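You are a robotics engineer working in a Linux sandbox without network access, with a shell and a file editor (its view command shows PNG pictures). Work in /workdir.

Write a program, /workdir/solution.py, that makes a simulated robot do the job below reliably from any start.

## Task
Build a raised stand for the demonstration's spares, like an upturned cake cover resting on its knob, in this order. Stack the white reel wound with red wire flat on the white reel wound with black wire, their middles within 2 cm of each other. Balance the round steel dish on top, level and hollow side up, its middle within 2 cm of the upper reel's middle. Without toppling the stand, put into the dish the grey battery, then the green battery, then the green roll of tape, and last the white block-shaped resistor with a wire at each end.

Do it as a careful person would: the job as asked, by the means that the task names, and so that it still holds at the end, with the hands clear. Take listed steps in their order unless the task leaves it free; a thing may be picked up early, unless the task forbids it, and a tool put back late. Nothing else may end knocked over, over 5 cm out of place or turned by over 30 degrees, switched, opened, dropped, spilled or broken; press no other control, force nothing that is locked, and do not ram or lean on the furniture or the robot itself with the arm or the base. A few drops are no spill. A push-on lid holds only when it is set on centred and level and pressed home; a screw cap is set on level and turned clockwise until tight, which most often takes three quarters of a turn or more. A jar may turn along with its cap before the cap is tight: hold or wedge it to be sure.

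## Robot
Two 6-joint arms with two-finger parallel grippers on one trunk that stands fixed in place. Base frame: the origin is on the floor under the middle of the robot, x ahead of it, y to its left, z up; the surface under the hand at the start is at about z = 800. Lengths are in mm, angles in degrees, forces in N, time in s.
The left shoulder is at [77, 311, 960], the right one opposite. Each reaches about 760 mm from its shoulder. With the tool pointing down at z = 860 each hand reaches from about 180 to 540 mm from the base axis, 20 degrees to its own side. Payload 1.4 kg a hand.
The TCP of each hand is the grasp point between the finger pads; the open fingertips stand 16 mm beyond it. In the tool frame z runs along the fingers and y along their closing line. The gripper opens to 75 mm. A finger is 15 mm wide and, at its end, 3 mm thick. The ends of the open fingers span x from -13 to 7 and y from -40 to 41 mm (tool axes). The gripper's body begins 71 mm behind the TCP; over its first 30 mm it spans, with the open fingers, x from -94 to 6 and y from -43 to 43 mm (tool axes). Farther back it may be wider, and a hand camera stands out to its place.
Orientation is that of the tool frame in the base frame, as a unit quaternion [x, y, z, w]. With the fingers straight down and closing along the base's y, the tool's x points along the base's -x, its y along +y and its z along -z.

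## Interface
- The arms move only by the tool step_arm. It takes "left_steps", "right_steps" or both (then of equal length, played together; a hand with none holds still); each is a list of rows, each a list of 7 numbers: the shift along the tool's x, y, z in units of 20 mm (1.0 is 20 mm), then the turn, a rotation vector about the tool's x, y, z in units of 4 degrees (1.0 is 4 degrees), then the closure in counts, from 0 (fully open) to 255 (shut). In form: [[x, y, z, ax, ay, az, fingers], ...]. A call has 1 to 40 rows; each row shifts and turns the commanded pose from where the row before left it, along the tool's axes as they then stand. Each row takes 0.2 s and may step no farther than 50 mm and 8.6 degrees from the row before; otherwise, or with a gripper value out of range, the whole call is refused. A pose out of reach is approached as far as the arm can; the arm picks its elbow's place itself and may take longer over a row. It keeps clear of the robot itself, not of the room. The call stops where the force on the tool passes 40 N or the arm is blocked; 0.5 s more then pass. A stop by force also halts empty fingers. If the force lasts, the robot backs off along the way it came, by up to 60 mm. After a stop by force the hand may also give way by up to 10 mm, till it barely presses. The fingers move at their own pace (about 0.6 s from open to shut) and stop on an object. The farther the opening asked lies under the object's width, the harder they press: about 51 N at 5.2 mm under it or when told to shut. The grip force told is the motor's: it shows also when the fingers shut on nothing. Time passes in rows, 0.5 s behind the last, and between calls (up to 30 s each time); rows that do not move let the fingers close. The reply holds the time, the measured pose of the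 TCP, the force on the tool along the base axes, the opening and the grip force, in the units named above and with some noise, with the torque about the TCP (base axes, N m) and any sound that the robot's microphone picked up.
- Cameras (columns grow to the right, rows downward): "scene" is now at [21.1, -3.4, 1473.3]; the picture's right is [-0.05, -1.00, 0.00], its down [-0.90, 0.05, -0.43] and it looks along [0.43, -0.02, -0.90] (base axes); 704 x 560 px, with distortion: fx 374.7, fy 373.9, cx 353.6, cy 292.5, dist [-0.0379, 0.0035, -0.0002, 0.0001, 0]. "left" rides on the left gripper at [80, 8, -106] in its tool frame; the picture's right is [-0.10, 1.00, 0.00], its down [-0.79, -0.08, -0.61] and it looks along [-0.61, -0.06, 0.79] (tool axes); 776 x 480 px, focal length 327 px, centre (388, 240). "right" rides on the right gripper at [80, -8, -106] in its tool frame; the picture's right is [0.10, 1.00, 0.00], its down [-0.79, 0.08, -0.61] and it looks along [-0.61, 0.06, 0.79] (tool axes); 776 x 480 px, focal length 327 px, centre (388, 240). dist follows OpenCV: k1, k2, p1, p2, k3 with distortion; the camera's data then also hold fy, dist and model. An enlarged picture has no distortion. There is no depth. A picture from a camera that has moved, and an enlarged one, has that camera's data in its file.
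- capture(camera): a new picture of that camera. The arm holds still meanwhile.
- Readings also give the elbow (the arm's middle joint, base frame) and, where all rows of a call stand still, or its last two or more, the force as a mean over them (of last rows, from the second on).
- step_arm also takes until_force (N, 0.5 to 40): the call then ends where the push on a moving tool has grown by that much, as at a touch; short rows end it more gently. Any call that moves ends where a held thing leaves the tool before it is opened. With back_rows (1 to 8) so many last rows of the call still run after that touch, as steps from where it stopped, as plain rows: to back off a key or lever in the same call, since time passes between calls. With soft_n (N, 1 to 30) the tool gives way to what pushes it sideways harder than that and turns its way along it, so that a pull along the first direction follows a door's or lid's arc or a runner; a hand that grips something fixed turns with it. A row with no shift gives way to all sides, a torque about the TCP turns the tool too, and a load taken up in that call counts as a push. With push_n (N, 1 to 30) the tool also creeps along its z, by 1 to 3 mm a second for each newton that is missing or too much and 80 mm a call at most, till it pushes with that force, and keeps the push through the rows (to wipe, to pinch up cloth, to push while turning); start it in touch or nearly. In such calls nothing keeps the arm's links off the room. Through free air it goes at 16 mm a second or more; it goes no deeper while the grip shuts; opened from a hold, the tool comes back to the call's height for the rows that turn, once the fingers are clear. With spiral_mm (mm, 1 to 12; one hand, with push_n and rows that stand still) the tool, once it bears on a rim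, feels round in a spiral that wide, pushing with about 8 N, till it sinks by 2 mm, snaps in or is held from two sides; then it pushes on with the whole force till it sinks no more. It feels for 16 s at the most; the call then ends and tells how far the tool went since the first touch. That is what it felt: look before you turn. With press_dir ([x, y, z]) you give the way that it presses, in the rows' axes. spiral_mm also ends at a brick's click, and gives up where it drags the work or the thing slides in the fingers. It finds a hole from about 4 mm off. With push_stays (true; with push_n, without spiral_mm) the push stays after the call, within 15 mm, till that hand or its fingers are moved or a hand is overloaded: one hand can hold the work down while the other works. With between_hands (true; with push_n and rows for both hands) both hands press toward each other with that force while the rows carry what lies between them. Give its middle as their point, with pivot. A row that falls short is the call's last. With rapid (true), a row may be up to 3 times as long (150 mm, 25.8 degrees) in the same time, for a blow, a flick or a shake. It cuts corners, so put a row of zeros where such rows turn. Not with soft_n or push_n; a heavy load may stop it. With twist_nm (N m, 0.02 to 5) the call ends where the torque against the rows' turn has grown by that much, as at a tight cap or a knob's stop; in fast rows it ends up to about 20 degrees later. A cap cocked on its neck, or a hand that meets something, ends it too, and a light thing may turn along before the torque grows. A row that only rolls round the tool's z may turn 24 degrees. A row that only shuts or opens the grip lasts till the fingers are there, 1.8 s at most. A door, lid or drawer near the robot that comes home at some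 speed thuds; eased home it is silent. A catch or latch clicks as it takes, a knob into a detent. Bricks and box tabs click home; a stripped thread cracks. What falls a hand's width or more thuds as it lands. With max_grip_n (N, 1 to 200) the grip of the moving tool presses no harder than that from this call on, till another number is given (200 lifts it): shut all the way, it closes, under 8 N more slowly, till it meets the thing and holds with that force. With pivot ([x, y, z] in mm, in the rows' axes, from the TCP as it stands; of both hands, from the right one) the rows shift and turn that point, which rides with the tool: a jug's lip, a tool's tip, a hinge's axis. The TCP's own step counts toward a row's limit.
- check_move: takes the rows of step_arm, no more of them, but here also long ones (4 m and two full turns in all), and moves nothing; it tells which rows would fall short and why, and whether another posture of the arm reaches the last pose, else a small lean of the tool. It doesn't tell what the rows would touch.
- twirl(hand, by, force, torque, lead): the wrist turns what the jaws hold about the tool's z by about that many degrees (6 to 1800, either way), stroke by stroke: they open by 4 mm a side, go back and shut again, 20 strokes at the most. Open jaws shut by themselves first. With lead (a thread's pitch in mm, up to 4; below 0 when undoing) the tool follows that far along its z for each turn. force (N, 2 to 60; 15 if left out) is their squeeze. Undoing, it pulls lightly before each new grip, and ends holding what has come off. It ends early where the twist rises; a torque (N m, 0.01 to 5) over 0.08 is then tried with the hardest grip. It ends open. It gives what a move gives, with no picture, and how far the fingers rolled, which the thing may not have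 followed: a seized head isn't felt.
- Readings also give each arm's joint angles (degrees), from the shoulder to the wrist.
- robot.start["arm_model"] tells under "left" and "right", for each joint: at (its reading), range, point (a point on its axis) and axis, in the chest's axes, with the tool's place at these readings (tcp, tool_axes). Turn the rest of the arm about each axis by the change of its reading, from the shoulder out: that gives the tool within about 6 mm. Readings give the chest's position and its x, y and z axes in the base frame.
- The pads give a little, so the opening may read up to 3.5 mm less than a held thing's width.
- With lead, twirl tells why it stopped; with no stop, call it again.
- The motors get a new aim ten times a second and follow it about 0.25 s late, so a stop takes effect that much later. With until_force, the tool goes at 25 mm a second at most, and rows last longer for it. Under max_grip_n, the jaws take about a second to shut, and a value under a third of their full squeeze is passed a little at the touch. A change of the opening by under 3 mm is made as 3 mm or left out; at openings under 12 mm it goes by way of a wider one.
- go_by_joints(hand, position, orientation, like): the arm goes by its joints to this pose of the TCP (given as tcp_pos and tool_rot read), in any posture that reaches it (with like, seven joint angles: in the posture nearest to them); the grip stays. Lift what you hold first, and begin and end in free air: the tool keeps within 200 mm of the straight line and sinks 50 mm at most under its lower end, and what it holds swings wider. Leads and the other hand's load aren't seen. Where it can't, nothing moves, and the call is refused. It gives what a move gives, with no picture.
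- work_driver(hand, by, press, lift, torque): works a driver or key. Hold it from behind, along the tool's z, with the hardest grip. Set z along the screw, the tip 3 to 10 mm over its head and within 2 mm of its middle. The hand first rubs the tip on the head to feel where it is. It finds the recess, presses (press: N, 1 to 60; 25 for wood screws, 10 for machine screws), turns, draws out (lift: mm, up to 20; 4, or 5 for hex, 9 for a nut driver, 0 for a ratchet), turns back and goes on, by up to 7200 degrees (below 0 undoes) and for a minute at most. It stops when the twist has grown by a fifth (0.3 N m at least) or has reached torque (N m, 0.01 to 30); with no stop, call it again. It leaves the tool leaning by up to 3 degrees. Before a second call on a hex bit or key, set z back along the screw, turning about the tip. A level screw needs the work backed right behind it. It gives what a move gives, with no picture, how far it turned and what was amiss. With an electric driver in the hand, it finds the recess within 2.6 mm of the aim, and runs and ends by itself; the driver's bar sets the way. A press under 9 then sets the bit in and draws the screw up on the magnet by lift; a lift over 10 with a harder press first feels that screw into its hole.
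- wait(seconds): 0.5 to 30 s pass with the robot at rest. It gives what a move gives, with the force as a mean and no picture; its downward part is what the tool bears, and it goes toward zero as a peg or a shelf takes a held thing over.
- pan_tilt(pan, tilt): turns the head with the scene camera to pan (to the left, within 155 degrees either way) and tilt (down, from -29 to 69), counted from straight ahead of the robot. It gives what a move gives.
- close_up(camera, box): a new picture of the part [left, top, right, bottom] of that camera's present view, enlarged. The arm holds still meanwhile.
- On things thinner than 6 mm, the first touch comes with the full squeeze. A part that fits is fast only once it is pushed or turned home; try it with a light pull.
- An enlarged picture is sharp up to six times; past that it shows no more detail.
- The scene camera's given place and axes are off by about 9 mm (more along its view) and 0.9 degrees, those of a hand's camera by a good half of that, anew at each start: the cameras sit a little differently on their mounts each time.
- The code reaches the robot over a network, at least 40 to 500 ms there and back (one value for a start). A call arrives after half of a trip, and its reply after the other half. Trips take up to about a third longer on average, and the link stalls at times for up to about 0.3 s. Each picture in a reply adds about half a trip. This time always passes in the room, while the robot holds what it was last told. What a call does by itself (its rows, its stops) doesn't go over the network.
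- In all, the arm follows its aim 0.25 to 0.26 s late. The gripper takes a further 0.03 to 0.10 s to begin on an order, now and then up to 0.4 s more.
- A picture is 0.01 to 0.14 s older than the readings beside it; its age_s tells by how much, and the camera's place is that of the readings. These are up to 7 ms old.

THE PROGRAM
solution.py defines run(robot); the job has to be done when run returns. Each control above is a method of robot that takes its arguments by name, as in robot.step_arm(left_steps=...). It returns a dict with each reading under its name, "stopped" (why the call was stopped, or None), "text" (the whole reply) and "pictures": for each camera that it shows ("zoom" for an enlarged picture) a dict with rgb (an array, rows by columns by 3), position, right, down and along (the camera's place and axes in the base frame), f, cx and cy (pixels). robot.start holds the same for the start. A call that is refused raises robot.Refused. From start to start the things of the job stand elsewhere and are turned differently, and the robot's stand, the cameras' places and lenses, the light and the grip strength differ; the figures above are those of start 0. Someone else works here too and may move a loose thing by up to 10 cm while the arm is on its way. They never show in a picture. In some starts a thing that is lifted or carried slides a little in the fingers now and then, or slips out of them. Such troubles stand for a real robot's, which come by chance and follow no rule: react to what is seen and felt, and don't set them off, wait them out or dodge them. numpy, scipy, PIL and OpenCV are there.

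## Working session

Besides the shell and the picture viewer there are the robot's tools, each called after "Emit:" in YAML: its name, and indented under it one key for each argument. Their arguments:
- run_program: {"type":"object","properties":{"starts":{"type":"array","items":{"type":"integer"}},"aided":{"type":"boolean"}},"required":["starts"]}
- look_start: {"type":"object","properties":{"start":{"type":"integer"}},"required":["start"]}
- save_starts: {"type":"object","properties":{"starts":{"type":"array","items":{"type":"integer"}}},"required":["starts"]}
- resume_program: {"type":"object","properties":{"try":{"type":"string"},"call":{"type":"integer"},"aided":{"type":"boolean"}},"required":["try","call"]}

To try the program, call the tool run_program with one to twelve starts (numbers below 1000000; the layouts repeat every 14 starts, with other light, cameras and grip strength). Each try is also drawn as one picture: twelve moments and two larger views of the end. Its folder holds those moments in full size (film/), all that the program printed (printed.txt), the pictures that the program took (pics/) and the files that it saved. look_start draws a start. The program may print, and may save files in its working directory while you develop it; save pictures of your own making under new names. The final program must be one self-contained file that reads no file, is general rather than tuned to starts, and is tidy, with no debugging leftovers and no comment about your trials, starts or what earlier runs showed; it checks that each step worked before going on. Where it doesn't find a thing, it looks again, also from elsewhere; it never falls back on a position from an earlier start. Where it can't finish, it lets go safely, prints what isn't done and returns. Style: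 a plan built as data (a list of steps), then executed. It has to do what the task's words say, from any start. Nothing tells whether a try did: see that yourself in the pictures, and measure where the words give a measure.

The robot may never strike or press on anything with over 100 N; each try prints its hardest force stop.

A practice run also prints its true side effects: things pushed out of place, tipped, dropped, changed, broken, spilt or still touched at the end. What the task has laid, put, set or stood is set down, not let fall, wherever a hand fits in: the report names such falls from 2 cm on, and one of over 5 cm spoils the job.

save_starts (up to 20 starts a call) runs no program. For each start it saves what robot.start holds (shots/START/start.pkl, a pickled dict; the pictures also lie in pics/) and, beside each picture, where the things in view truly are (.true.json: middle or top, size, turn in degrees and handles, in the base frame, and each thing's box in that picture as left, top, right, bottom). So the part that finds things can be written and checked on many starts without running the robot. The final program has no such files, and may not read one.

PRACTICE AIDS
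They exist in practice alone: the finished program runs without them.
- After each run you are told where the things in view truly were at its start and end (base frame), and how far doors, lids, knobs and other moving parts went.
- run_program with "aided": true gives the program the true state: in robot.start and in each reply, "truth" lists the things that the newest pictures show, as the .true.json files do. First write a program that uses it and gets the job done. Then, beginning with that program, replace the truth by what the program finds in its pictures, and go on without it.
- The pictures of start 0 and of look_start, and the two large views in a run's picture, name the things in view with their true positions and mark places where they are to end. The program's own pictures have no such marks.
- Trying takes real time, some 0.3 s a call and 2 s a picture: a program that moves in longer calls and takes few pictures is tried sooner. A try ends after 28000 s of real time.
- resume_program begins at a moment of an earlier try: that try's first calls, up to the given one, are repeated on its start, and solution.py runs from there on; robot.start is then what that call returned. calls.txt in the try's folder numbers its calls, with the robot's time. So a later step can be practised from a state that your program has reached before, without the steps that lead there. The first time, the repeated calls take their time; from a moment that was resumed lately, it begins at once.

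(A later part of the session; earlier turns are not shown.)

```bash
cd /workdir && cat src/e_arm.py src/g_plan.py
```

```text
# ---------------------------------------------------------------- the arms

class Trouble(Exception):
    """A step went wrong in a way that another try may mend."""


class Chain:
    """An arm's joints, from the robot's own model of it."""
    WEIGHTS = np.array([1, 1, 1, 3, 3, 3.0])

    def __init__(self, model, chest):
        self.used = [k for k, axis in enumerate(model["axis"]) if length(axis) > 0.5]
        self.at, axes, points, limits = (np.array(model[key])[self.used] for key in ("at", "axis", "point", "range"))
        self.axes = axes @ chest.R.T / np.linalg.norm(axes, axis=1)[:, None]
        self.points = chest(points)
        self.low, self.high = limits.T
        self.tool = chest @ Pose(model["tcp"], squared_up(np.transpose(model["tool_axes"])))
        self.base = self.points[0]

    def forward(self, joints):
        """The tool's pose, and how it changes with each joint."""
        frame, axes, points = Pose(), [], []
        for R, axis, point in zip(turn(self.axes * (joints - self.at)[:, None]), self.axes, self.points):
            axes.append(frame.R @ axis)
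            points.append(frame(point))
            frame = frame @ Pose(point - R @ point, R)
        tool = frame @ self.tool
        return tool, np.c_[np.radians(np.cross(axes, tool.p - np.array(points))), axes].T

    def solve(self, target):
        """Joint angles for a pose, whatever the joints' limits; None if the arm is too short."""
        swing = wrapped(bearing(target.p - self.base) - bearing(self.tool.p - self.base))
        joints = self.at.copy()
        joints[0] += swing * np.sign(self.axes[0, 2])
        joints[-1] += wrapped(tool_yaw(target.R) - tool_yaw(self.tool.R) - swing) * np.sign(self.axes[-1, 2])
        joints[-1] = wrapped(joints[-1])
        for _ in range(14):
            tool, slope = self.forward(joints)
            miss, slope = target.minus(tool) * self.WEIGHTS, slope * self.WEIGHTS[:, None]
            if length(miss) < 0.05:
                return joints
            step = np.linalg.solve(slope.T @ slope + 0.01 * np.eye(6), slope.T @ miss)
            joints = joints + step * min(1, 25 / abs(step).max())
        return None


def between(start, end, share, base):
    """A pose on the way from one to the other; the tool turns the way that the wrist allows."""
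    yaws, tilts = [], []
    for pose in (start, end):
        outward = bearing(pose.p - base)
        yaws.append(outward + wrapped(tool_yaw(pose.R) - outward))
        tilts.append(turn_of(turn(-UP * yaws[-1]) @ pose.R @ DOWN))
    yaw, tilt, place = (a + (b - a) * share for a, b in (yaws, tilts, (start.p, end.p)))
    return Pose(place, turn(UP * yaw) @ turn(tilt) @ DOWN)


@dataclass
class Load:
    """A held thing: its pose in the tool's frame, the grip on it and the pose it was taken from."""
    name: str
    in_hand: Pose
    grip: "Grip"
    home: Pose

    def __post_init__(self):
        self.as_taken = self.in_hand

    @property
    def shape(self):
        return SHAPES[self.name]


class Arm:
    """One arm. `pose` is the tool's true pose: the reading, put right by the joints' known errors."""

    def __init__(self, robot, side):
        start = robot.start
        self.robot, self.side = robot, side
        chest = Pose(start["chest position"], squared_up(np.transpose(start["chest axes"])))
        self.chain = Chain(start["arm_model"][side], chest)
        self.errors = np.zeros(6)
        self.read(start)
        self.command, self.adrift = self.reading, False
        self.mount = self.reading.inverse() @ camera_pose(start["pictures"][side])
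        self.mount_known = False
        self.sighted = None
        self.aperture = FULL_OPENING
        self.load = None

    def read(self, reply):
        side = self.side
        self.reading = Pose(reply[f"{side}_tcp_pos"], Rotation.from_quat(reply[f"{side}_tool_rot"]).as_matrix())
        self.joints = np.array(reply[f"{side}_joint angles"])[self.chain.used]
        self.opening = reply[f"{side}_gripper_width"]

    @property
    def pose(self):
        true, told = (self.chain.forward(q)[0] for q in (self.joints + self.errors, self.joints))
        return true @ told.inverse() @ self.reading

    def learn(self, seen):
        """Adopt the joint errors that put the tool where it was seen to be."""
        weights = np.array([3, 3, 3, 10, 10, 10.0])
        for _ in range(4):
            slope = self.chain.forward(self.joints + self.errors)[1] * weights[:, None]
            miss = seen.minus(self.pose) * weights
            self.errors += np.linalg.solve(slope.T @ slope + 0.5 * np.eye(6), slope.T @ miss)
        self.sighted = seen

    def strain(self, target):
        """How awkward a pose is for this arm; infinite if it is out of reach."""
        joints = self.chain.solve(target)
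        if joints is None:
            return np.inf
        joints = joints - self.errors
        spare = np.minimum(joints - self.chain.low, self.chain.high - joints)
        elbow = joints[2] - self.chain.low[2] - 30
        if spare.min() < 3 or elbow < 0:
            return np.inf
        return (np.maximum(0, 15 - spare) / 8).sum() + max(0, 30 - elbow) / 12 + (joints[-1] / 70) ** 2

    def within_reach(self, target):
        """The pose, with the fingers tipped outward as far as it takes to reach it."""
        hinge = np.cross(heading(bearing(target.p - self.chain.base)), UP)
        for extra in range(0, 40, 3):
            tipped = target.moved(np.zeros(3), hinge * extra)
            if self.strain(tipped) < np.inf:
                return tipped
        return target

    def as_told(self, target):
        """What the readings say when the tool truly is at this pose."""
        joints = self.chain.solve(target)
        if joints is None:
            joints = self.joints + self.errors
        return self.chain.forward(joints - self.errors)[0] @ self.chain.forward(joints)[0].inverse() @ target

    def play(self, poses, rest=1, **options):
        """Command these poses, one a row, then stand still."""
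        closure = int(round(255 * (1 - np.clip(self.aperture / FULL_OPENING, 0, 1))))
        rows = []
        for pose in [*poses, *[None] * rest]:
            step = Pose() if pose is None else self.command.inverse() @ pose
            rows.append([*map(float, np.r_[step.p / 20, turn_of(step.R) / 4]), closure])
            self.command = pose or self.command
        for first in range(0, len(rows), 40):
            reply = self.robot.step_arm(**{f"{self.side}_steps": rows[first:first + 40]}, **options)
            self.read(reply)
            if reply["stopped"]:
                self.command, self.adrift = self.reading, True
                raise Trouble(f"the {self.side} arm stopped: {reply['stopped']}")

    def go(self, *targets, speed=130.0):
        """Move through true poses in straight lines, easing in and out of each."""
        poses, start = [], self.command
        for end in map(self.as_told, targets):
            middle = between(start, end, 0.5, self.chain.base)
            far = max(length(end.p - start.p) / speed, 2 * length(middle.minus(start)[3:]) / 26)
            count = int(np.ceil(far / 0.2)) + 1
            pace = np.minimum(1.0, np.minimum(np.arange(count), np.arange(count)[::-1]) + 0.5)
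            poses += [between(start, end, share, self.chain.base) for share in np.cumsum(pace) / pace.sum()]
            start = end
        self.play(poses)

    def settle(self, target, within=1.0):
        """Work the command against the joints' friction until the tool is at the pose.

        Returns True if it came down on something first; it then presses no more than it did at that touch.
        """
        aim = self.as_told(target)
        moving = self.command, self.reading
        for _ in range(6):
            miss = aim.minus(self.reading)
            if length(miss[:3]) < within and length(miss[3:]) < 0.8 * within:
                break
            lead = self.command.moved(0.88 * miss[:3], 0.7 * miss[3:]).minus(aim)
            self.glide(aim.moved(np.clip(lead[:3], -16, (16, 16, 28)), np.clip(lead[3:], -4, 4)))
            if abs(self.reading.p[2] - moving[1].p[2]) > 0.7:
                moving = self.command, self.reading
            elif self.command.p[2] < moving[0].p[2] - 5 and self.command.p[2] < self.reading.p[2] - 9:
                self.glide(moving[0])
                return True
        return False

    def glide(self, command):
        """Shift the command slowly by a short way."""
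        step = command.minus(self.command)
        count = int(max(length(step[:3]) / 8, length(step[3:]) / 3)) + 1
        self.play([self.command.moved(*np.split(step * (k + 1) / count, 2)) for k in range(count)])

    def grip(self, aperture, force=200):
        self.aperture = aperture
        self.play([], rest=3, max_grip_n=force)

    def park(self):
        """Stand aside, high above the bench and out of the head camera's way."""
        outward = np.sign(self.chain.base[1])
        target = Pose(np.r_[self.chain.base[:2] + (160, 250 * outward), TABLE + 200], tool_axes(50 * outward, 10))
        if length(target.p - self.pose.p) > 40:
            above = self.within_reach(self.pose.moved(UP * max(0, TABLE + 160 - self.pose.p[2])))
            self.go(above)
            self.aperture = FULL_OPENING
            self.go(target, speed=200)
        if self.adrift:
            self.command, self.adrift = self.as_told(target), False
            orientation = Rotation.from_matrix(self.command.R).as_quat()
            self.read(self.robot.go_by_joints(hand=self.side, position=self.command.p.tolist(),
                                              orientation=orientation.tolist()))


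# ---------------------------------------------------------------- choosing grips and places

# Seats on the dish's floor, as (ahead, across, yaw): the batteries side by side, the tape opposite
# them and the resistor across their near ends.
OUTER_SEAT, INNER_SEAT, TAPE_SEAT, RESISTOR_SEAT = (7, 38.5, 0), (7, 17, 0), (6, -25.5, 90), (-35, 0, 90)


@dataclass
class Grip:
    """A way to hold a thing: the tool in the thing's frame, and the openings before and after."""
    tool: Pose
    width: float
    wide: float
    loose: float
    cost: float


def lowest_tip(tool, opening):
    return tool(np.vstack(both_fingers(FINGER[:16], opening)))[:, 2].min()


def grips(shape):
    """The grips for a shape: the pads on its middle, the fingertips just above what it rests on."""
    up_the_pad = -np.array([np.sin(np.radians(FINGER_SLANT)), 0, np.cos(np.radians(FINGER_SLANT))])
    if shape is DISH:
        for lean in (10, 20, 30):
            for sign in (1, -1):
                axes = tool_axes(0, lean, -sign * DISH_SLOPE)
                pad = np.array([0, sign * 69.5, 30])
                yield Grip(Pose(pad - axes @ (TIP + 10 * up_the_pad), axes), 3, 28, 32, abs(lean - 17) / 10)
        return
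    width = 2 * shape.half[1]
    wide = min(width + 18, FULL_OPENING)
    tip_gap = 5 if shape.round else 1.5
    for lean in (10, 16, 22, 28, 34, 40):
        for side in (0,) if shape.round else (0, -7, 7, -13, 13):
            axes = tool_axes(0, lean, side)
            tool = Pose(shape.height / 2 * UP - axes @ TIP, axes)
            depth = (lowest_tip(tool, wide) - tip_gap) / (axes @ up_the_pad)[2]
            if depth > (0.5 if shape is RESISTOR else 1.5) or side == 0:
                cost = abs(lean - 20) / 12 + abs(side) / 4
                yield Grip(tool.moved(-depth * axes @ up_the_pad), width, wide, wide if shape is REEL else width + 6, cost)


def yaws_about(outward, step=15):
    return [outward + turned for turned in range(-105, 106, step)]


def crowding(room, wanted, least):
    """The cost of having less room than wanted."""
    return np.inf if room < least else 6 * (max(0, wanted - room) / (wanted - least)) ** 2


@dataclass
class Spot:
    """A pose to leave a thing in, and what speaks against it."""
    pose: Pose
    cost: float = 0.0


def rest_on(spot, name, in_hand, opening):
    """The tool's pose that rests a held thing in a spot, with the opened fingertips no lower than it."""
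    shape = SHAPES[name]
    tool = spot @ in_hand.inverse()
    foot = spot(shape.height / 2 * UP)[2] - shape.height / 2
    return tool.moved(UP * max(0, foot + 0.5 - lowest_tip(tool, opening)))


class Planner:
    """Finds the hand, the grip and the turn of the wrist that leave the most room and reach to spare."""

    def __init__(self, bench):
        self.bench = bench

    def hand_room(self, tool, opening, but):
        """Room round a hand that comes down to this pose from above."""
        points = hand_points(opening)
        swept = np.vstack([lifted(tool, rise)(points) for rise in (0, 3, 12, 25, 40, 60, 80)])
        above_bench = swept[len(FINGER) * 2:len(points), 2].min() - TABLE
        return min(self.bench.room(swept, but), above_bench)

    def wall_room(self, tool, opening):
        """Room between the fingers and the wall of the dish."""
        dish = self.bench.things["dish"]
        x, y, z = dish.inverse()(tool(hand_points(opening))).T
        wall = DISH_INNER + (z - DISH_FLOOR) / 4
        return np.hypot(wall - np.hypot(x, y), np.maximum(z - DISH.height, 0)).min() * np.sign(
            (wall - np.hypot(x, y))[z < DISH.height].min(initial=1))

    def cost(self, arm, tool, opening, name, into_dish=False):
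        if into_dish:
            cost = crowding(self.wall_room(tool, opening), 13, 5)
            if cost < np.inf:
                cost += crowding(self.hand_room(tool, 2 * SHAPES[name].half[1], [name, "dish"]), 4, 0.5) / 3
        else:
            cost = crowding(self.hand_room(tool, opening, [name]), 16, 4)
        if cost < np.inf:
            cost += arm.strain(tool.moved(12 * UP))
        if cost < np.inf and (name == "dish" or into_dish):
            cost += arm.strain(tool.moved(45 * UP))
        if cost < np.inf:
            cost += min(crowding(self.bench.room_over_clutter(tool(hand_points(opening))), 15, 0), 6)
        return cost

    def take_at(self, arm, name, grip):
        """The cheapest way to use this grip on a thing: the cost, and the thing's frame for it."""
        pose = self.bench.things[name]
        yaws = np.array(yaws_about(bearing(pose.p - arm.chain.base))) - pose.yaw if SHAPES[name].round else (0, 180)
        frames = [pose @ Pose(R=turn(UP * yaw)) for yaw in yaws]
        return min(((self.cost(arm, frame @ grip.tool, grip.wide, name) + grip.cost, frame) for frame in frames),
                   key=lambda option: option[0])

    def leave_at(self, arm, name, grip, spots, support, limit=np.inf):
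        """The cheapest of the spots for a thing held with this grip, if any costs less than the limit."""
        best = (limit, None)
        for spot in sorted(spots, key=lambda spot: spot.cost):
            if spot.cost >= best[0]:
                break
            tool = rest_on(spot.pose, name, grip.tool.inverse(), grip.loose)
            cost = spot.cost + self.cost(arm, tool, grip.loose, name, support == "dish")
            best = min(best, (cost, spot), key=lambda option: option[0])
        return best

    def choose(self, name, support):
        """The arm, grip, frame and spot for taking a thing to its support; None if there is no way."""
        options = [(*self.take_at(arm, name, grip), arm, grip) for arm in self.bench.arms
                   if length((self.bench.things[name].p - arm.chain.base)[:2]) < 720 for grip in grips(SHAPES[name])]
        best, spots = (np.inf, None), {}
        for cost, frame, arm, grip in sorted(options, key=lambda option: option[0]):
            if cost >= best[0]:
                break
            if arm not in spots:
                spots[arm] = self.spots(arm, name, support)
            further, spot = self.leave_at(arm, name, grip, spots[arm], support, best[0] - cost)
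            if spot:
                best = (cost + further, (arm, grip, frame, spot.pose))
        return best[1]

    def spots(self, arm, name, support):
        """Where a thing may be left: in the dish, on another thing or, with no support, aside on the bench."""
        if support == "dish":
            return self.in_dish(arm, name) + self.on_pile(arm, name)
        return self.on_top(arm, support) if support else self.aside(arm, name)

    def on_top(self, arm, support):
        place = self.bench.things[support].p + SHAPES[support].height * UP
        return [Spot(Pose(place, turn(UP * yaw))) for yaw in yaws_about(bearing(place - arm.chain.base))]

    def aside(self, arm, name):
        """Bare spots of the bench that are clear of the stand and handy for the hand nearest to it."""
        bench, found = self.bench, []
        stand = bench.things.get("black reel", bench.things[name]).p
        builder = min(bench.arms, key=lambda arm: length(stand - arm.chain.base))
        for place in np.c_[bench.bare, np.full(len(bench.bare), TABLE)][::7]:
            reaches = [length((place - one.chain.base)[:2]) for one in (arm, builder)]
            clear = bench.room(place[None], [name]) > SHAPES[name].reach + 35
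            if clear and length((place - stand)[:2]) > 165 and 270 < min(reaches):
                cost = length(place - bench.things[name].p) / 100 + max(0, max(reaches) - 450) / 20
                found.append(Spot(Pose(place, turn(UP * bearing(place - arm.chain.base))), cost))
        return sorted(found, key=lambda spot: spot.cost)[:200]

    def seats(self, arm, name):
        """Where a spare would best lie, so as to leave room for those yet to come."""
        bench, dish = self.bench, self.bench.things["dish"]
        outward = bearing(dish.p - arm.chain.base)
        laid = [bench.things[other] for other in SPARES[:2] if other != name and bench.in_dish(other)]
        if laid:
            yaw = outward + wrapped(2 * (laid[0].yaw - outward)) / 2
            layouts = [(yaw, np.sign((laid[0].p - dish.p) @ heading(yaw + 90)))]
        else:
            layouts = [(outward + turned, side) for turned in (-45, -30, 30, 45) for side in (1, -1)]
        ahead, across, turned = {"tape": TAPE_SEAT, "resistor": RESISTOR_SEAT}.get(name, INNER_SEAT if laid else OUTER_SEAT)
        return [Pose(dish.p + turn(UP * yaw) @ (ahead, side * across, DISH_FLOOR), turn(UP * (yaw + turned)))
                for yaw, side in layouts]

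    def in_dish(self, arm, name):
        """Free spots on the dish's floor, the nearer to a seat the better."""
        bench, shape, found = self.bench, SHAPES[name], []
        dish, skin, axis = bench.things["dish"], shape.skin, Pose(shape.height / 2 * UP)
        steps = np.array([0, 2, -2, 4, -4, 7, -7, 12, -12, 20, -20, 30, -30, 45, -45, 60, -60])
        for seat in self.seats(arm, name):
            for shift in block(steps, steps, (0,)):
                for turned in (0, -15, 15, -30, 30, -60, 60, 90) if shape.round else (0, -8, 8):
                    pose = Pose(seat(shift), seat.R @ turn(UP * turned))
                    points = pose(skin)
                    cost = crowding(DISH_INNER - np.hypot(*(points - dish.p)[:, :2].T).max(), 8, 3) / 2
                    if cost < np.inf:
                        cost += crowding(bench.room(points, but=[name, "dish"]), 6, 1) / 2
                    if cost < np.inf:
                        found.append(Spot(pose, cost + np.sqrt(length(shift)) + (0 if shape.round else abs(turned) / 8)))
        rolls = (0, -10, 10) if name in SPARES[:2] else (0,)
        return [Spot(spot.pose @ axis @ Pose(R=turn(UP * flip) @ turn((roll, 0, 0))) @ axis.inverse(), spot.cost + abs(roll) / 20)
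                for spot in sorted(found, key=lambda spot: spot.cost)[:60] for roll in rolls for flip in (0, 180)]

    def on_pile(self, arm, name):
        """Spots on top of the tallest things in the dish, for when its floor is too full."""
        bench, dish = self.bench, self.bench.things["dish"]
        tops = [bench.things[other].p + SHAPES[other].height * UP for other in SPARES if bench.in_dish(other)]
        if not tops:
            return []
        offset = np.mean([top for top in tops if top[2] > np.max(tops, 0)[2] - 2], 0) - dish.p
        offset[:2] *= min(1, (DISH_INNER - 5 - SHAPES[name].reach) / length(offset[:2]))
        return [Spot(Pose(dish.p + offset, turn(UP * yaw)), 10 + 3 * abs(np.cos(np.radians(yaw - bearing(offset)))))
                for yaw in yaws_about(bearing(dish.p - arm.chain.base))]
```

```bash
cd /workdir && cat src/f_bench.py
```

```text
# ---------------------------------------------------------------- the map of the bench

WORK_CENTRE, WORK_HALF = (450.0, 0.0), (230.0, 570.0)
HEAD_TILT = 58
# The heights at which a thing may stand while the stand is built.
LEVELS = {"red reel": (TABLE, TABLE + REEL.height), "dish": (TABLE, TABLE + 2 * REEL.height)}


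def distance_to(shape, pose, points):
    """Distance of points from a thing; below zero inside it."""
    x, y, z = pose.inverse()(points).T
    if shape is DISH:
        flat, gaps = np.c_[np.hypot(x, y), z], []
        for start, run in zip(DISH_PROFILE, np.diff(DISH_PROFILE, axis=0)):
            share = np.clip((flat - start) @ run / (run @ run), 0, 1)
            gaps.append(np.linalg.norm(flat - start - share[:, None] * run, axis=1) - 1)
        return np.min(gaps, 0)
    sides = [np.hypot(x, y) - shape.half[0]] if shape.round else [abs(x) - shape.half[0], abs(y) - shape.half[1]]
    out = np.array([*sides, abs(z - shape.height / 2) - shape.height / 2])
    gap = np.linalg.norm(np.maximum(out, 0), axis=0) + np.minimum(out.max(0), 0)
    if shape.wires:
        gap = np.minimum(gap, np.linalg.norm([np.maximum(abs(x) - shape.reach, 0), y, z - shape.height / 2], axis=0))
    return gap


def upright(pose, shape):
    """A body for a thing that stands or lies on a level top."""
    return Body(pose, (10, 10, 0, 0, 0, 0 if shape.round else 10), shape.outlines)


def wire_is_red(view, pose):
    winding = view.region(pose(np.vstack([ring(22, 2), ring(22, 22)]))) & ~view.region(pose(ring(27, 24)), 1)
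    winding &= view.clear > 0
    return winding.sum() > 10 and view.colours["red"][winding].mean() > 0.25


def identify(name, view, guess):
    """The fitted body if the named thing is at about this pose in the view, else None."""
    shape = SHAPES[name]
    body = upright(guess if shape.round else search_near(view, shape, guess, 15) or guess, shape)
    fit([(view, body)], (12, 8, 5, 3, 2))
    if body.match < 0.55 or body.seen < 0.4:
        return None
    if shape is REEL and wire_is_red(view, body.pose) != (name == "red reel"):
        return None
    return body


def agrees(view, shape, body):
    """Whether a picture bears out a fitted body. A long thing's sides fit even if it has shifted along them."""
    if body.match < 0.45 or body.seen < 0.15:
        return False
    ends = view.project(body.pose(block((-20, 20), (0,), (shape.height / 2,))))[None]
    bare = view.sample(view.clear, ends) * (1 - view.sample(cv2.blur(view.colours["other"], (5, 5)), ends))
    return shape.round or bare.max() < 0.7


def find_level(name, view, guess):
    """The fitted body of a thing that may be raised or askew: its size in the picture tells its height."""
    shape, tilt = SHAPES[name], 15 if name == "dish" else 0
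    free = Body(guess, (40, 40, 40, tilt, tilt, 0), shape.outlines)
    fit([(view, free)], (30, 20, 12, 8, 5, 3, 2) if shape is DISH else (12, 8, 5, 3, 2))
    level = min(LEVELS[name], key=lambda level: abs(level - free.pose.p[2]))
    if abs(level - free.pose.p[2]) < 12 and free.pose.tilt < 5:
        top = view.on_level(view.project(free.pose(shape.height * UP)), level + shape.height)
        return identify(name, view, Pose(top - shape.height * UP))
    return free if shape is DISH and free.match > 0.6 else None


class Bench:
    """Where the things are, as the head camera shows them."""

    def __init__(self, robot, arms):
        self.robot, self.arms = robot, arms
        self.things = {}
        self.carried = set()
        self.clutter = np.zeros((0, 2))
        self.bare = np.zeros((0, 2))
        self.head_error = None
        robot.pan_tilt(pan=0, tilt=HEAD_TILT)
        picture = robot.capture(camera="scene")["pictures"]["scene"]
        self.head = View(picture, Body(camera_pose(picture)))

    def close_up(self, points):
        """An enlarged head camera picture that takes in the points, with the hands masked."""
        pixels, size = self.head.project(points), self.head.size
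        low, high = pixels.min(0) - 6, pixels.max(0) + 6
        half = size * np.clip(((high - low) / size).max(), 1 / 6, 1) / 2
        middle = np.clip((low + high) / 2, half, size - half)
        box = [int(value) for value in (*(middle - half), *(middle + half))]
        picture = self.robot.close_up(camera="scene", box=box)["pictures"]["zoom"]
        view = View(picture, Body(camera_pose(picture) @ (self.head_error or Pose())))
        for arm in self.arms:
            for part in hand_parts(arm.opening):
                view.hide(arm.pose(part), int(view.f / 150))
        return view

    def close_up_of(self, shape, pose):
        return self.close_up(pose(shape.hull * (1.25, 1.25, 1)))

    def overview(self):
        """Three enlarged pictures that cover the bench in front of the robot, and the patch that each is for."""
        (x, y), (deep, wide) = WORK_CENTRE, WORK_HALF
        for middle in (y + wide / 1.5, y, y - wide / 1.5):
            patch = block((x - deep, x + deep), (middle - wide / 3 - 50, middle + wide / 3 + 50), (TABLE,))
            yield self.close_up(patch), (x, middle), (deep, wide / 3)

    def survey(self):
        """Map everything anew. What the stand hides stays where it was last seen."""
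        tiles, sightings = list(self.overview()), {}
        last, self.things = self.things, {}
        for name in SHAPES:
            if pose := self.under_stand(name, last.get(name)):
                self.things[name] = pose
            elif sighting := self.find(name, tiles, last.get(name)):
                self.things[name], sightings[name] = sighting[1].pose, sighting
        if "dish" in self.things:
            self.look_into_dish([name for name in SHAPES if name in SPARES and name not in self.things], last)
        if self.head_error is None and len(sightings) > 3:
            self.calibrate_head(sightings)
        self.chart(tiles)

    def look_into_dish(self, missing, last):
        """Map the spares that aren't on the open bench."""
        dish = self.things["dish"]
        if self.carried.intersection(missing):
            view = self.close_up_of(DISH, dish)
            view.against_steel(view.region(dish(ring(70, DISH.height))))
        for name in missing:
            if name in self.carried and (pose := self.find_in_dish(name, view)):
                self.things[name] = pose
            elif name in last and self.dish_may_hide(name, last[name]):
                self.things[name] = last[name]

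    def under_stand(self, name, last):
        """The pose of a reel that bears the next part of the stand, and so is hidden by it."""
        above = {"red reel": "dish", "black reel": "red reel"}.get(name)
        if above not in self.things or abs(self.things[above].p[2] - LEVELS[above][1]) > 1:
            return None
        below = Pose(self.things[above].p - REEL.height * UP)
        return last if last and length(last.p - below.p) < 25 else below

    def guesses(self, name, tiles, last):
        """Poses worth a closer look: where the thing last was, then where the overview shows its like."""
        shape = SHAPES[name]
        if last and (name in LEVELS or last.p[2] < TABLE + 1):
            yield last
        found = [guess for view, centre, half in tiles for guess in search(view, shape, centre, half)]
        for _, guess in sorted(found, key=lambda guess: -guess[0])[:5]:
            if self.room(guess(shape.height / 2 * UP)[None]) > 2:
                seen = (identify(name, view, guess) for view, _, _ in tiles if view.shows(guess.p))
                body = next(filter(None, seen), None)
                if body or shape is DISH:
                    yield body.pose if body else guess

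    def find(self, name, tiles, last):
        """A close-up that shows the thing, and its body fitted there; None if it isn't found."""
        for guess in self.guesses(name, tiles, last):
            view = self.close_up_of(SHAPES[name], guess)
            if self.rests_on("dish", "red reel", 30):
                view.hide(self.things["dish"](DISH.hull), 0)
            raised = name in LEVELS and self.head_error is not None
            body = (find_level if raised else identify)(name, view, guess)
            if body:
                return view, body
        return None

    def find_in_dish(self, name, view):
        """The pose of a spare on the dish's floor, or None."""
        shape, floor = SHAPES[name], self.things["dish"](DISH_FLOOR * UP)
        for _, guess in search(view, shape, floor[:2], (45, 45), floor[2]):
            body = upright(guess, shape)
            fit([(view, body)], (12, 8, 5, 4))
            if body.match > 0.35 and length(body.pose.p - floor) < DISH_INNER - shape.half[1]:
                view.hide(body.pose(shape.outlines[0].points), 0)
                return body.pose
        return None

    def dish_may_hide(self, name, pose):
        """Whether a thing lies in the dish or, for the head camera, a good part of it behind the dish."""
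        thing = self.head.region(pose(SHAPES[name].hull))
        return (thing & self.head.region(self.things["dish"](DISH.hull))).sum() > 0.3 * thing.sum()

    def chart(self, tiles):
        """Note which spots of the bench top are bare, and which bear things that aren't the job's."""
        (x, y), (deep, wide), cell = WORK_CENTRE, WORK_HALF, 5
        spots = np.stack(np.meshgrid(np.arange(x - deep, x + deep, cell), np.arange(y - wide, y + wide, cell),
                                     TABLE, indexing="ij"), -1)[:, :, 0]
        known, taken = np.zeros((2, *spots.shape[:2]), bool)
        for view, _, _ in tiles:
            other = view.colours["other"].copy()
            for name, pose in self.things.items():
                other[view.region(pose(SHAPES[name].hull), 6)] = 0
            pixels = view.project(spots)
            clear = view.sample(view.clear, pixels) > 0
            known |= clear
            taken |= clear & (view.sample(cv2.blur(other, (5, 5)), pixels) > 0.5)
        patches = ndimage.label(taken | ~known)[0]
        off_bench = np.isin(patches, patches[0]) & (patches > 0)
        self.clutter = spots[taken & ~off_bench][:, :2]
        self.bare = spots[ndimage.distance_transform_edt(np.pad(known & ~taken, 1))[1:-1, 1:-1] * cell > 55][:, :2]

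    def calibrate_head(self, sightings):
        """The things' known sizes give the head camera's height and tilt over the bench."""
        told = self.head.camera.pose
        camera = Body(told, (6, 6, 10, 1, 1, 0.01))
        for view, body in sightings.values():
            view.camera = camera
            body.slack = np.array(body.slack) * 5
        fit(list(sightings.values()), (5, 3, 2, 2))
        self.head_error = told.inverse() @ camera.pose
        self.things.update({name: body.pose for name, (_, body) in sightings.items()})

    def gaps(self, points, but=()):
        """The distance of each point from the nearest of the job's things."""
        gaps = [distance_to(SHAPES[name], pose, points) for name, pose in self.things.items() if name not in but]
        return np.min([*gaps, np.full(len(points), np.inf)], 0)

    def room(self, points, but=()):
        return self.gaps(points, but).min()

    def room_over_clutter(self, points, height=30):
        low = points[points[:, 2] < TABLE + height, :2]
        if not len(low) or not len(self.clutter):
            return np.inf
        return cKDTree(self.clutter).query(low)[0].min()

    def rests_on(self, name, support, within):
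        """Whether a thing stands level on another, with their middles so close."""
        if not {name, support} <= self.things.keys():
            return False
        step = self.things[name].p - self.things[support].p
        return self.things[name].tilt < 3 and abs(step[2] - SHAPES[support].height) < 3 and length(step[:2]) < within

    def in_dish(self, name):
        if name not in SPARES or not {name, "dish"} <= self.things.keys():
            return False
        local = self.things["dish"].inverse()(self.things[name].p)
        return length(local[:2]) < DISH_INNER and DISH_FLOOR / 2 < local[2] < DISH.height

    def covered(self, name):
        """Whether a thing lies under or in another, so that it is no good as a landmark."""
        return self.in_dish(name) or any(self.rests_on(other, name, 30) for other in LEVELS)


# ---------------------------------------------------------------- the hands' cameras

class Eyes:
    """Finds a hand's place in the map, and the place of what it holds."""

    def __init__(self, robot, bench):
        self.robot, self.bench = robot, bench

    def view(self, arm):
        picture = self.robot.capture(camera=arm.side)["pictures"][arm.side]
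        if not arm.mount_known and arm.opening > 25 and not arm.load:
            mount = fit_mount(picture, arm.mount, arm.opening)
            arm.mount, arm.mount_known = mount or arm.mount, mount is not None
        tool = arm.pose
        view = View(picture, Body(tool @ arm.mount))
        for part in hand_parts(arm.opening)[:-2]:
            view.hide(tool(part), 4 if arm.mount_known else 20)
        return view

    def measure_load(self, arm, view):
        """Fit the held thing's pose in the hand: it can slide along the pads and swing between them."""
        load, shape = arm.load, arm.load.shape
        camera, view.camera = view.camera, Body(arm.mount)
        in_hand, match = (self.fit_round_load if shape.round else self.fit_long_load)(load, view)
        view.camera = camera
        if match > 0.55:
            load.in_hand = in_hand
        return match

    def fit_round_load(self, load, view):
        shape, pads, best = load.shape, Pose(load.in_hand.inverse().p), None
        outlines = [Outline(pads.inverse()(o.points), o.channel, o.sign) for o in shape.outlines]
        slack = (5, 4, 5, 8, 8, 8) if shape is DISH else (3, 0.5, 3, 1.5, 4, 1.5)
        for swing in block((0, -8, 8), (0, -12, 12), (0, -8, 8)) if shape is DISH else block((0,), (0, -15, 15), (0,)):
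            body = Body((load.in_hand @ pads).moved(np.zeros(3), swing), slack, outlines)
            fit([(view, body)], (24, 16, 10, 6, 4, 3, 2))
            if best is None or body.match > best.match + 0.05:
                best = body
            if best.match > 0.75:
                break
        return best.pose @ pads.inverse(), best.match

    def fit_long_load(self, load, view):
        """Only its ends tell where it is. A swing is hard to make out, so it counts as the sinking of an end."""
        taken, shape, best = load.as_taken, load.shape, (0, load.in_hand)
        points, _, normals = view.trace(shape.outlines[0], taken)
        middle = taken(shape.height / 2 * UP)
        slides = block(np.arange(-8, 8.1, 0.5), (0,), np.arange(-8, 4.1, 0.5))
        for swing in (0, -8, 8, -16, 16, -26, 26):
            swung = (points - middle) @ turn((0, swing, 0)).T + middle
            contrast = view.contrast(view.project(swung + (slides @ taken.R.T)[:, None]), normals, 1.2)
            score = contrast.mean(1) - 0.008 * np.linalg.norm(slides, axis=1) - 0.004 * abs(swing)
            if score.max() > best[0]:
                sunk = shape.half[0] * abs(np.sin(np.radians(swing)))
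                best = (score.max(), taken @ Pose(slides[score.argmax()] - sunk * UP))
        return best[::-1]

    def sight(self, arm, wanted=None):
        """Look through a hand's camera and fix the hand's place by the things that it shows.

        The wanted thing's place in the map gives way a little to the picture. Returns the names of the things seen.
        """
        bench, view = self.bench, self.view(arm)
        tool, camera = arm.pose, view.camera
        if arm.load:
            self.measure_load(arm, view)
            view.hide((tool @ arm.load.in_hand)(arm.load.shape.hull), 4)
        if arm.sighted is None:
            shift, twist = 10, 4
        else:
            change = tool.minus(arm.sighted)
            travel = length(change[:3]) + 2 * length(change[3:])
            shift, twist = 1 + travel / 120, 0.35 + travel / 500
        camera.slack = (shift,) * 3 + (twist,) * 3
        marks = self.landmarks(view, wanted)
        starts = [camera.prior, self.roughly(view, marks, 12 + 12 * twist)]
        seen, bodies = max((self.align(view, start, marks, wanted) for start in starts),
                           key=lambda fitted: sum(body.match * body.seen for body in fitted[1].values()))
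        if bodies:
            arm.learn(seen @ arm.mount.inverse())
        if wanted in bodies:
            bench.things[wanted] = bodies[wanted].pose
        return set(bodies)

    def landmarks(self, view, wanted):
        """The mapped things that a view should show well: near, from above and with nothing in front."""
        eye, marks, in_front = view.camera.pose.p, {}, np.zeros_like(view.clear, bool)
        for name, pose in sorted(self.bench.things.items(), key=lambda thing: length(thing[1].p - eye)):
            shape, far = SHAPES[name], length(pose.p - eye)
            if self.bench.covered(name) or not view.shows(pose.p, 150 if shape is DISH else 60):
                continue
            region = view.region(pose(shape.hull))
            steep = eye[2] - pose.p[2] - shape.height > 0.17 * far
            if name == wanted or far < 450 and steep and (region & in_front).sum() < 0.25 * region.sum():
                marks[name] = pose
            in_front |= region
        return marks

    def roughly(self, view, marks, window):
        """The camera's pose that lays the mapped things over the like patches of colour near them."""
        camera, mapped, pixels = view.camera, [], []
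        for name, pose in marks.items():
            if guess := search_near(view, SHAPES[name], pose, window):
                top = SHAPES[name].height * 0.8 * UP
                mapped.append(pose.p + top)
                pixels.append(view.project(guess.p + top))

        def misses(change):
            camera.pose = camera.prior.moved(change[:3], change[3:])
            return np.r_[(view.project(mapped) - pixels).ravel() / 2.5, change / camera.slack]

        change = least_squares(misses, np.zeros(6), loss="soft_l1").x if mapped else np.zeros(6)
        return camera.prior.moved(change[:3], change[3:])

    def align(self, view, start, marks, wanted):
        """Fit the camera to the things' edges; returns its pose and the bodies that agree with the picture."""
        view.camera.pose, bodies = start, {}
        for name, pose in marks.items():
            shape, give = SHAPES[name], 1.5 if name == wanted else 0.8
            bodies[name] = Body(pose, (give, give, 0, 0, 0, 0 if shape.round else 3 * give), shape.outlines)
        for reaches in ((14, 10, 7, 5, 3), (3, 2, 2)):
            if bodies:
                fit([(view, body) for body in bodies.values()], reaches)
            bodies = {name: body for name, body in bodies.items() if agrees(view, SHAPES[name], body)}
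        return view.camera.pose, bodies

    def watch_dish(self, arm):
        """Fix the hand's place by the dish in it, with the head camera: the dish hides the stand from the hand's."""
        body = Body(arm.pose @ arm.load.in_hand, (3, 3, 2, 0.7, 0.7, 0), DISH.outlines)
        fit([(self.bench.close_up_of(DISH, body.pose), body)], (30, 20, 12, 8, 5, 3, 2))
        if body.match * body.seen > 0.25:
            arm.learn(body.pose @ arm.load.in_hand.inverse())
        return body.match * body.seen

    def look_for(self, arm, name):
        """Search all that a hand's camera shows of the bench for a thing; returns whether it was found."""
        bench, shape = self.bench, SHAPES[name]
        self.sight(arm)
        view = self.view(arm)
        for _, guess in search(view, shape, arm.pose.p[:2], (260, 260), count=6):
            if bench.room(guess(shape.height / 2 * UP)[None]) > 2 and (body := identify(name, view, guess)):
                bench.things[name] = body.pose
                return True
        return False
```

```bash
cd /workdir && cat src/h_job.py dev/hook.py build && cat dev/surveys.py
```

```text
# ---------------------------------------------------------------- the job

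@dataclass(frozen=True)
class Step:
    """Bring a thing to its support: onto a reel, into the dish or, with none, out of the dish's way."""
    thing: str
    support: str = None

    def __str__(self):
        if self.support is None:
            return f"move the {self.thing} clear of the stand"
        return f"put the {self.thing} {'into' if self.support == 'dish' else 'on'} the {self.support}"


def make_plan():
    return [Step("red reel", "black reel"),
            *[Step(spare) for spare in SPARES],
            Step("dish", "red reel"),
            *[Step(spare, "dish") for spare in SPARES]]


TRIES = 6
CENTRED = 13.0


class Job:
    """The moves that the plan's steps are made of, and the checks on them."""

    def __init__(self, robot):
        self.robot = robot
        self.arms = [Arm(robot, side) for side in ("left", "right")]
        self.clear_hands()
        self.bench = Bench(robot, self.arms)
        self.eyes = Eyes(robot, self.bench)
        self.planner = Planner(self.bench)
        self.relayed = set()
        self.bench.survey()

    def is_done(self, step):
        bench = self.bench
        if step.support == "dish":
            return bench.in_dish(step.thing)
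        if step.support:
            return bench.rests_on(step.thing, step.support, CENTRED)
        return bench.rests_on("dish", "red reel", 30) or not self.in_the_way(step.thing)

    def in_the_way(self, name):
        """Whether the raised dish would leave too little room to take a spare."""
        things = self.bench.things
        if not {name, "red reel"} <= things.keys() or self.bench.in_dish(name):
            return False
        raised = Pose(things["red reel"].p + REEL.height * UP)
        if length((things[name].p - raised.p)[:2]) > 220:
            return False
        self.bench.things = {**things, "dish": raised}
        cost = min(self.planner.take_at(arm, name, grip)[0] for arm in self.arms for grip in grips(SHAPES[name]))
        self.bench.things = things
        return cost > 4

    def carry_out(self, step):
        for name in filter(None, (step.thing, step.support)):
            if name not in self.bench.things:
                self.look_around(name)
        support = step.support
        choice = self.planner.choose(step.thing, support)
        if choice is None and support and step.thing not in self.relayed:
            self.relayed.add(step.thing)
            choice, support = self.planner.choose(step.thing, None), None
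        if choice is None:
            raise Trouble(f"no hand can get at the {step.thing}")
        arm, grip, frame, spot = choice
        self.take(arm, step.thing, grip, frame)
        self.leave(arm, spot, support)

    def clear_hands(self):
        """Put back whatever a hand still holds, and park both."""
        for arm in self.arms:
            for _ in range(3):
                if self.attempt(f"clear the {arm.side} hand", self.clear_hand, arm):
                    break

    def clear_hand(self, arm):
        if arm.load and self.holds(arm):
            arm.go(arm.within_reach(lifted(arm.pose, 20)), speed=60)
            self.leave(arm, arm.load.home, None)
        elif arm.load:
            self.bench.things[arm.load.name] = arm.load.home
            arm.load = None
        arm.park()

    def attempt(self, aim, action, *arguments):
        """Returns whether the action went through."""
        try:
            action(*arguments)
        except (Trouble, self.robot.Refused) as trouble:
            print(f"Trying to {aim}: {trouble}")
            return False
        return True

    def look_around(self, name):
        """Search for a thing with the hands' cameras, from several places."""
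        for arm in sorted(self.arms, key=lambda arm: arm.side != ("right" if name in SPARES else "left")):
            self.get_bearings(arm)
            inward = -np.sign(arm.chain.base[1])
            for swing, yaw in ((40, 40), (20, 70), (0, 0), (-30, -30)):
                place = arm.chain.base * (1, 1, 0) + 380 * heading(inward * swing) + (TABLE + 130) * UP
                self.travel(arm, Pose(place, tool_axes(inward * yaw, 5)))
                if self.eyes.look_for(arm, name):
                    arm.park()
                    return
            arm.park()
        raise Trouble(f"the {name} is nowhere to be seen")

    def travel(self, arm, goal):
        """Go to a pose over the things in between, no higher than it takes to clear them."""
        start, goal = arm.pose, arm.within_reach(goal)
        shape = hand_points(arm.aperture if arm.aperture else arm.opening)
        if arm.load:
            shape = np.vstack([shape, arm.load.in_hand(arm.load.shape.skin)])
        margin = 20 if arm.load else 35
        for level in np.arange(min(start.p[2], goal.p[2]), TABLE + 220, 10):
            ends = [arm.within_reach(pose.moved(UP * max(0, level - pose.p[2]))) for pose in (start, goal)]
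            points = np.vstack([between(*ends, share, arm.chain.base)(shape) for share in np.linspace(0, 1, 25)])
            if min(self.bench.room(points), self.bench.room_over_clutter(points, 45)) > margin:
                break
        way = [pose for pose, end in zip(ends, (start, goal)) if pose.p[2] > end.p[2] + 1]
        arm.go(*way, goal, speed=100 if arm.load else 160)

    def get_bearings(self, arm):
        """A first look from high up, at several things at once."""
        if arm.sighted and arm.mount_known:
            return
        base = arm.chain.base
        near = sorted((pose.p for pose in self.bench.things.values()), key=lambda p: length((p - base)[:2]))[:3]
        way = (np.mean(near, 0) - base) * (1, 1, 0) if near else 400 * heading(0)
        for turned in (0, 15, -15):
            place = np.r_[(base + way * min(1 - 40 / length(way), 400 / length(way)))[:2], TABLE + 160]
            self.travel(arm, Pose(place, tool_axes(bearing(way) + turned, 10)))
            if len(self.eyes.sight(arm)) > (1 if turned == 0 else 0) and arm.mount_known:
                return
        raise Trouble(f"the {arm.side} hand can't make out where it is")

    def holds(self, arm):
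        width = arm.load.grip.width
        return max(width - 5, 0.8) < arm.opening < width + 4

    def check_hold(self, arm):
        if not self.holds(arm):
            raise Trouble(f"the {arm.load.name} isn't in the hand")

    def take(self, arm, name, grip, frame):
        """Bring the open hand round a thing, looking again on the way down, and lift it."""
        bench, shape = self.bench, SHAPES[name]
        self.get_bearings(arm)
        planned = bench.things[name]

        def thing():
            change = bench.things[name].minus(planned)
            return frame.moved(change[:3], UP * change[5])

        arm.aperture = grip.wide
        self.travel(arm, lifted(frame @ grip.tool, 65))
        for rise in (shape.height / 2 + 18, 5, 0):
            if name not in self.eyes.sight(arm, name) and rise:
                arm.go(arm.within_reach(lifted(thing() @ grip.tool, 65)))
                if name in SPARES:
                    del bench.things[name]
                raise Trouble(f"the {name} isn't where it was")
            touched = arm.settle(arm.within_reach(lifted(thing() @ grip.tool, rise)), 2.0 if rise > 5 else 1.2)
            if touched:
                break
        above = lowest_tip(arm.pose, arm.opening) - TABLE
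        if touched and above < 8:
            arm.learn(arm.pose.moved(-above * UP))
        elif touched:
            arm.go(arm.within_reach(lifted(thing() @ grip.tool, 65)))
            raise Trouble(f"a finger met something at the {name}")
        in_hand = arm.pose.inverse() @ thing()
        if shape is not DISH:
            middle = grip.tool.inverse()(shape.height / 2 * UP)
            in_hand = grip.tool.inverse().moved((in_hand(shape.height / 2 * UP) - middle) * (1, 0, 1))
        arm.load = Load(name, in_hand, grip, thing())
        del bench.things[name]
        bench.carried.add(name)
        arm.grip(0, force=200 if shape is DISH else 40)
        self.check_hold(arm)
        arm.go(arm.within_reach(arm.pose.moved((40 if shape is DISH else 30) * UP)), speed=50)
        self.check_hold(arm)
        self.eyes.sight(arm)

    def leave(self, arm, spot, support):
        """Carry the held thing to a spot, lower it there under the camera's eye, and let go."""
        bench, load = self.bench, arm.load
        anchor = bench.things.get(support)
        gap = 4.0 if support == "dish" else 0.5

        def place():
            return spot.moved(bench.things[support].p - anchor.p) if support else spot

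        def target(rise):
            tool = rest_on(place(), load.name, load.in_hand, load.grip.loose).moved(gap * UP)
            return arm.within_reach(tool.moved(rise * UP) if load.shape is DISH else lifted(tool, rise))

        heights = (60, 35, 15, 5, 0) if support == "dish" else (38, 20, 8, 0)
        self.travel(arm, target(heights[0]))
        for rise in heights[1:]:
            self.check_hold(arm)
            seen = self.eyes.sight(arm, support if load.shape is not DISH else None)
            if load.shape is DISH:
                self.eyes.watch_dish(arm)
            elif support and support not in seen and (rise == heights[1] or support == "dish" and rise > 8):
                raise Trouble(f"the {support} isn't where it was")
            if arm.settle(target(rise), 2.0 if rise > 8 else 1.5):
                break
        self.check_hold(arm)
        bench.things[load.name] = place()
        arm.grip(load.grip.loose)
        arm.load = None
        arm.glide(arm.command.moved(lifted(arm.pose, 30).p - arm.pose.p))
        arm.go(arm.within_reach(lifted(arm.pose, 45)), speed=80)


def run(robot):
    plan, job = make_plan(), Job(robot)
    tries = dict.fromkeys(plan, 0)
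    while step := next((step for step in plan if not job.is_done(step)), None):
        if tries[step] == TRIES:
            break
        tries[step] += 1
        job.attempt(step, job.carry_out, step)
        job.clear_hands()
        job.bench.survey()
    left = [step for step in plan if step.support and not job.is_done(step)]
    print("Not done: " + "; ".join(map(str, left)) if left else "The stand is built and the spares are in the dish.")


# ---- development hooks
import pickle, time, traceback
np.set_printoptions(precision=1, suppress=True, linewidth=200)
_LOG=[]; _T={'t':0,'truth':{}}
_NAMES={'red reel of hook-up wire':'red reel','black reel of hook-up wire':'black reel','steel parts dish':'dish','insulating tape':'tape','grey penlight cell':'grey battery','green penlight cell':'green battery','cement power resistor':'resistor'}
class _Spy:
    def __init__(s,r): s._r=r; s.start=r.start; s.Refused=r.Refused; s.n=0
    def __getattr__(s,k):
        def f(**a):
            r=getattr(s._r,k)(**a); s.n+=1; _T['n']=s.n
            _T['t']=r.get('t',_T['t'])
            for t in r.get('truth') or []:
                if t['name'] in _NAMES: _T['truth'][_NAMES[t['name']]]=t
            if r.get('stopped'): _p('STOPPED',r['stopped'])
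            for line in r['text'].split('\n'):
                if 'sound' in line or 'heard' in line: _p('SOUND',line)
            _LOG.append((k,a,{x:({c:{u:w for u,w in p.items() if u!='rgb'} for c,p in y.items()} if x=='pictures' else y) for x,y in r.items() if x!='text'}))
            return r
        return f
def _p(*a): print(f"[{_T.get('n',0)} {_T['t']:.0f}s]",*a)
def _tr(n):
    t=_T['truth'].get(n)
    return '' if not t else f"| true {t['centre']} tilt {t['tilt']} yaw {t['yaw']}"
def _wrap(cls,name,after):
    if not hasattr(cls,name): return
    f=getattr(cls,name)
    def g(self,*a,**k):
        arm=self if cls is Arm else (a[0] if a and isinstance(a[0],Arm) else None)
        pre=arm.pose if arm else None; ih=arm.load.in_hand if arm and arm.load else None
        t=time.process_time(); r=f(self,*a,**k); after(self,a,r,pre,ih,time.process_time()-t); return r
    setattr(cls,name,g)
def _mid(n,p): return p(SHAPES[n].height/2*UP)
def _rel(s,arm,w):
    T=_T['truth']; n=arm.load.name
    if w in T and n in T and w in s.bench.things:
        return f" RELERR {_mid(n,arm.pose@arm.load.in_hand)-_mid(w,s.bench.things[w])-np.array(T[n]['centre'])+T[w]['centre']}"
    return ''
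def _sight(s,a,r,pre,ih,dt):
    arm=a[0]; w=a[1] if len(a)>1 else None
    o=f"  sight {arm.side} {w} fix {arm.pose.minus(pre)} [{_T.pop('marks','')}]"
    if arm.load:
        at=arm.pose@arm.load.in_hand; o+=f" load {_T.pop('load',0):.2f} d{arm.load.in_hand.minus(ih)} at {_mid(arm.load.name,at)} tilt {at.tilt:.1f} {_tr(arm.load.name)}"+_rel(s,arm,w)
    _p(o)
_wrap(Eyes,'sight',_sight)
def _al(s,a,r,*_):
    sc=sum(b.match*b.seen for b in r[1].values())
    if 'marks' not in _T or sc>_T['sc']: _T.update(sc=sc,marks=' '.join(f"{n[:5]}:{r[1][n].match:.1f}" if n in r[1] else f"!{n[:5]}" for n in a[2]))
_wrap(Eyes,'align',_al)
_sight0=Eyes.sight
def _s0(s,arm,wanted=None):
    pk=lambda p: None if p is None else (p.p.copy(),p.R.copy())
    _LOG.append(('state',{},dict(side=arm.side,wanted=wanted,mount=pk(arm.mount),mount_known=arm.mount_known,errors=arm.errors.copy(),reading=pk(arm.reading),joints=arm.joints.copy(),opening=arm.opening,sighted=pk(arm.sighted),load=arm.load and (arm.load.name,pk(arm.load.in_hand),pk(arm.load.as_taken)),things={n:pk(p) for n,p in s.bench.things.items()})))
    return _sight0(s,arm,wanted)
Eyes.sight=_s0
_wrap(Eyes,'measure_load',lambda s,a,r,*_: _T.update(load=r))
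_wrap(Eyes,'watch_dish',lambda s,a,r,pre,ih,dt: _p(f'  watch {r:.2f}',a[0].pose.minus(pre),_mid('dish',a[0].pose@ih),f"tilt {(a[0].pose@ih).tilt:.1f}",_tr('dish'),_rel(s,a[0],'red reel')))
def _map(s,a,r,*_):
    _p('SURVEY',f'{_[-1]:.1f}s')
    for n,p in s.things.items():
        old=_T.setdefault('shown',{}).get(n)
        if old is None or length(old-p.p)>2.5: _T['shown'][n]=p.p; _p('  map',n,_mid(n,p),f'yaw {p.yaw:.0f} tilt {p.tilt:.1f}',_tr(n))
    if len(s.things)<7: _p('  MISSING',set(SHAPES)-set(s.things))
    _LOG.append(('map',{},{'things':{n:(p.p,p.R) for n,p in s.things.items()},'head_error':(s.head_error.p,s.head_error.R) if s.head_error else None}))
_wrap(Bench,'survey',_map)
_wrap(Arm,'settle',lambda s,a,r,pre,ih,dt: _p('  settle','TOUCH' if r else '',pre.minus(a[0])[:3],'->',s.pose.minus(a[0]),'lead',s.command.minus(s.reading)[:3]) if r or length(s.pose.minus(a[0])[:3])>a[1]+.5 or _VERBOSE else 0)
_wrap(Arm,'grip',lambda s,a,r,pre,ih,dt: _p('  grip',s.side,a,s.opening,'moved',s.pose.minus(pre)[:3],_tr(s.load.name) if s.load else ''))
def _axes(R): t=turn_of(turn(-UP*tool_yaw(R))@R@DOWN); return f"yaw {wrapped(tool_yaw(R)):.0f} lean {-t[1]:.0f} side {t[0]:.0f}"
_wrap(Planner,'choose',lambda s,a,r,pre,ih,dt: _p('CHOOSE',a,None if r is None else (r[0].side,_axes((r[2]@r[1].tool).R),f"room {s.hand_room(r[2]@r[1].tool,r[1].wide,[a[0]]):.0f}"),f'{dt:.1f}s'))
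_leave=Job.leave
def _l(s,arm,spot,support):
    n=arm.load.name; tool=rest_on(spot,n,arm.load.in_hand,arm.load.grip.loose)
    _p('LEAVE',n,support,_mid(n,spot)-(s.bench.things[support].p if support else 0),_axes(tool.R),f"wall {s.planner.wall_room(tool,arm.load.grip.loose):.0f} room {s.planner.hand_room(tool,arm.load.grip.loose,['dish']):.0f}" if support=='dish' else '')
    return _leave(s,arm,spot,support)
Job.leave=_l
_VERBOSE=False
_run=run
def run(robot):
    pickle.dump({k:({c:{u:w for u,w in p.items() if u!='rgb'} for c,p in v.items()} if k=='pictures' else v) for k,v in robot.start.items()},open('start.pkl','wb'))
    try: _run(_Spy(robot))
    except Exception: traceback.print_exc(file=__import__('sys').stdout)
    pickle.dump(_LOG,open('log.pkl','wb'))
    for n in SHAPES:
        if n in _T['truth']: print(n,_tr(n))
    print('\n'*3+' '*1500+'\n.')
#!/bin/bash
cd /workdir; cat src/*.py > solution.py; [ "$1" = final ] || cat dev/hook.py >> solution.py; python3 -m py_compile solution.py && wc -l solution.py
"""replay the in-dish search of the logged surveys"""
from replay import *
ims=[]
for run in [a for a in sys.argv[1:]]:
    L=load_run(run); T={}; o=[]
    for i,(c,a,r) in enumerate(L):
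        if c!='map':
            if c!='state': T.update(truth_of(r))
            continue
        th={n:P(v) for n,v in r['things'].items()}
        if 'dish' not in th or th['dish'].p[2]<840: continue
        he=P(r['head_error']); j=i-1
        while L[j-1][0]=='close_up': j-=1
        p=L[j+3][2]['pictures']['zoom']; v=S.View(p,S.Body(S.camera_pose(p)@he))
        b=S.Bench.__new__(S.Bench); b.things={'dish':th['dish']}; b.carried=set(S.SPARES); bodies=[]; line=[]
        v.against_steel(v.region(th['dish'](S.ring(70,42))))
        for n in S.SHAPES:
            if n not in S.SPARES: continue
            pose=b.find_in_dish(n,v)
            real=n in T and T[n]['centre'][2]>850
            if pose: b.things[n]=pose; bodies.append(S.Body(pose,outlines=S.SHAPES[n].outlines))
            if pose and real: line.append(f"{n[:5]} {(pose.p-th['dish'].p-T[n]['centre']+T['dish']['centre'])[:2].round(0)}")
            elif pose: line.append(f"{n[:5]} FALSE")
            elif real: line.append(f"{n[:5]} MISSED")
        if line and line not in o: o.append(line)
    if o: v.clear[:]=1; ims.append(draw(v,bodies)[60:480,120:590])
    print(run[5:],' | '.join(' '.join(l) for l in o))
if ims: mont(ims,4,'/tmp/m1.png')
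```

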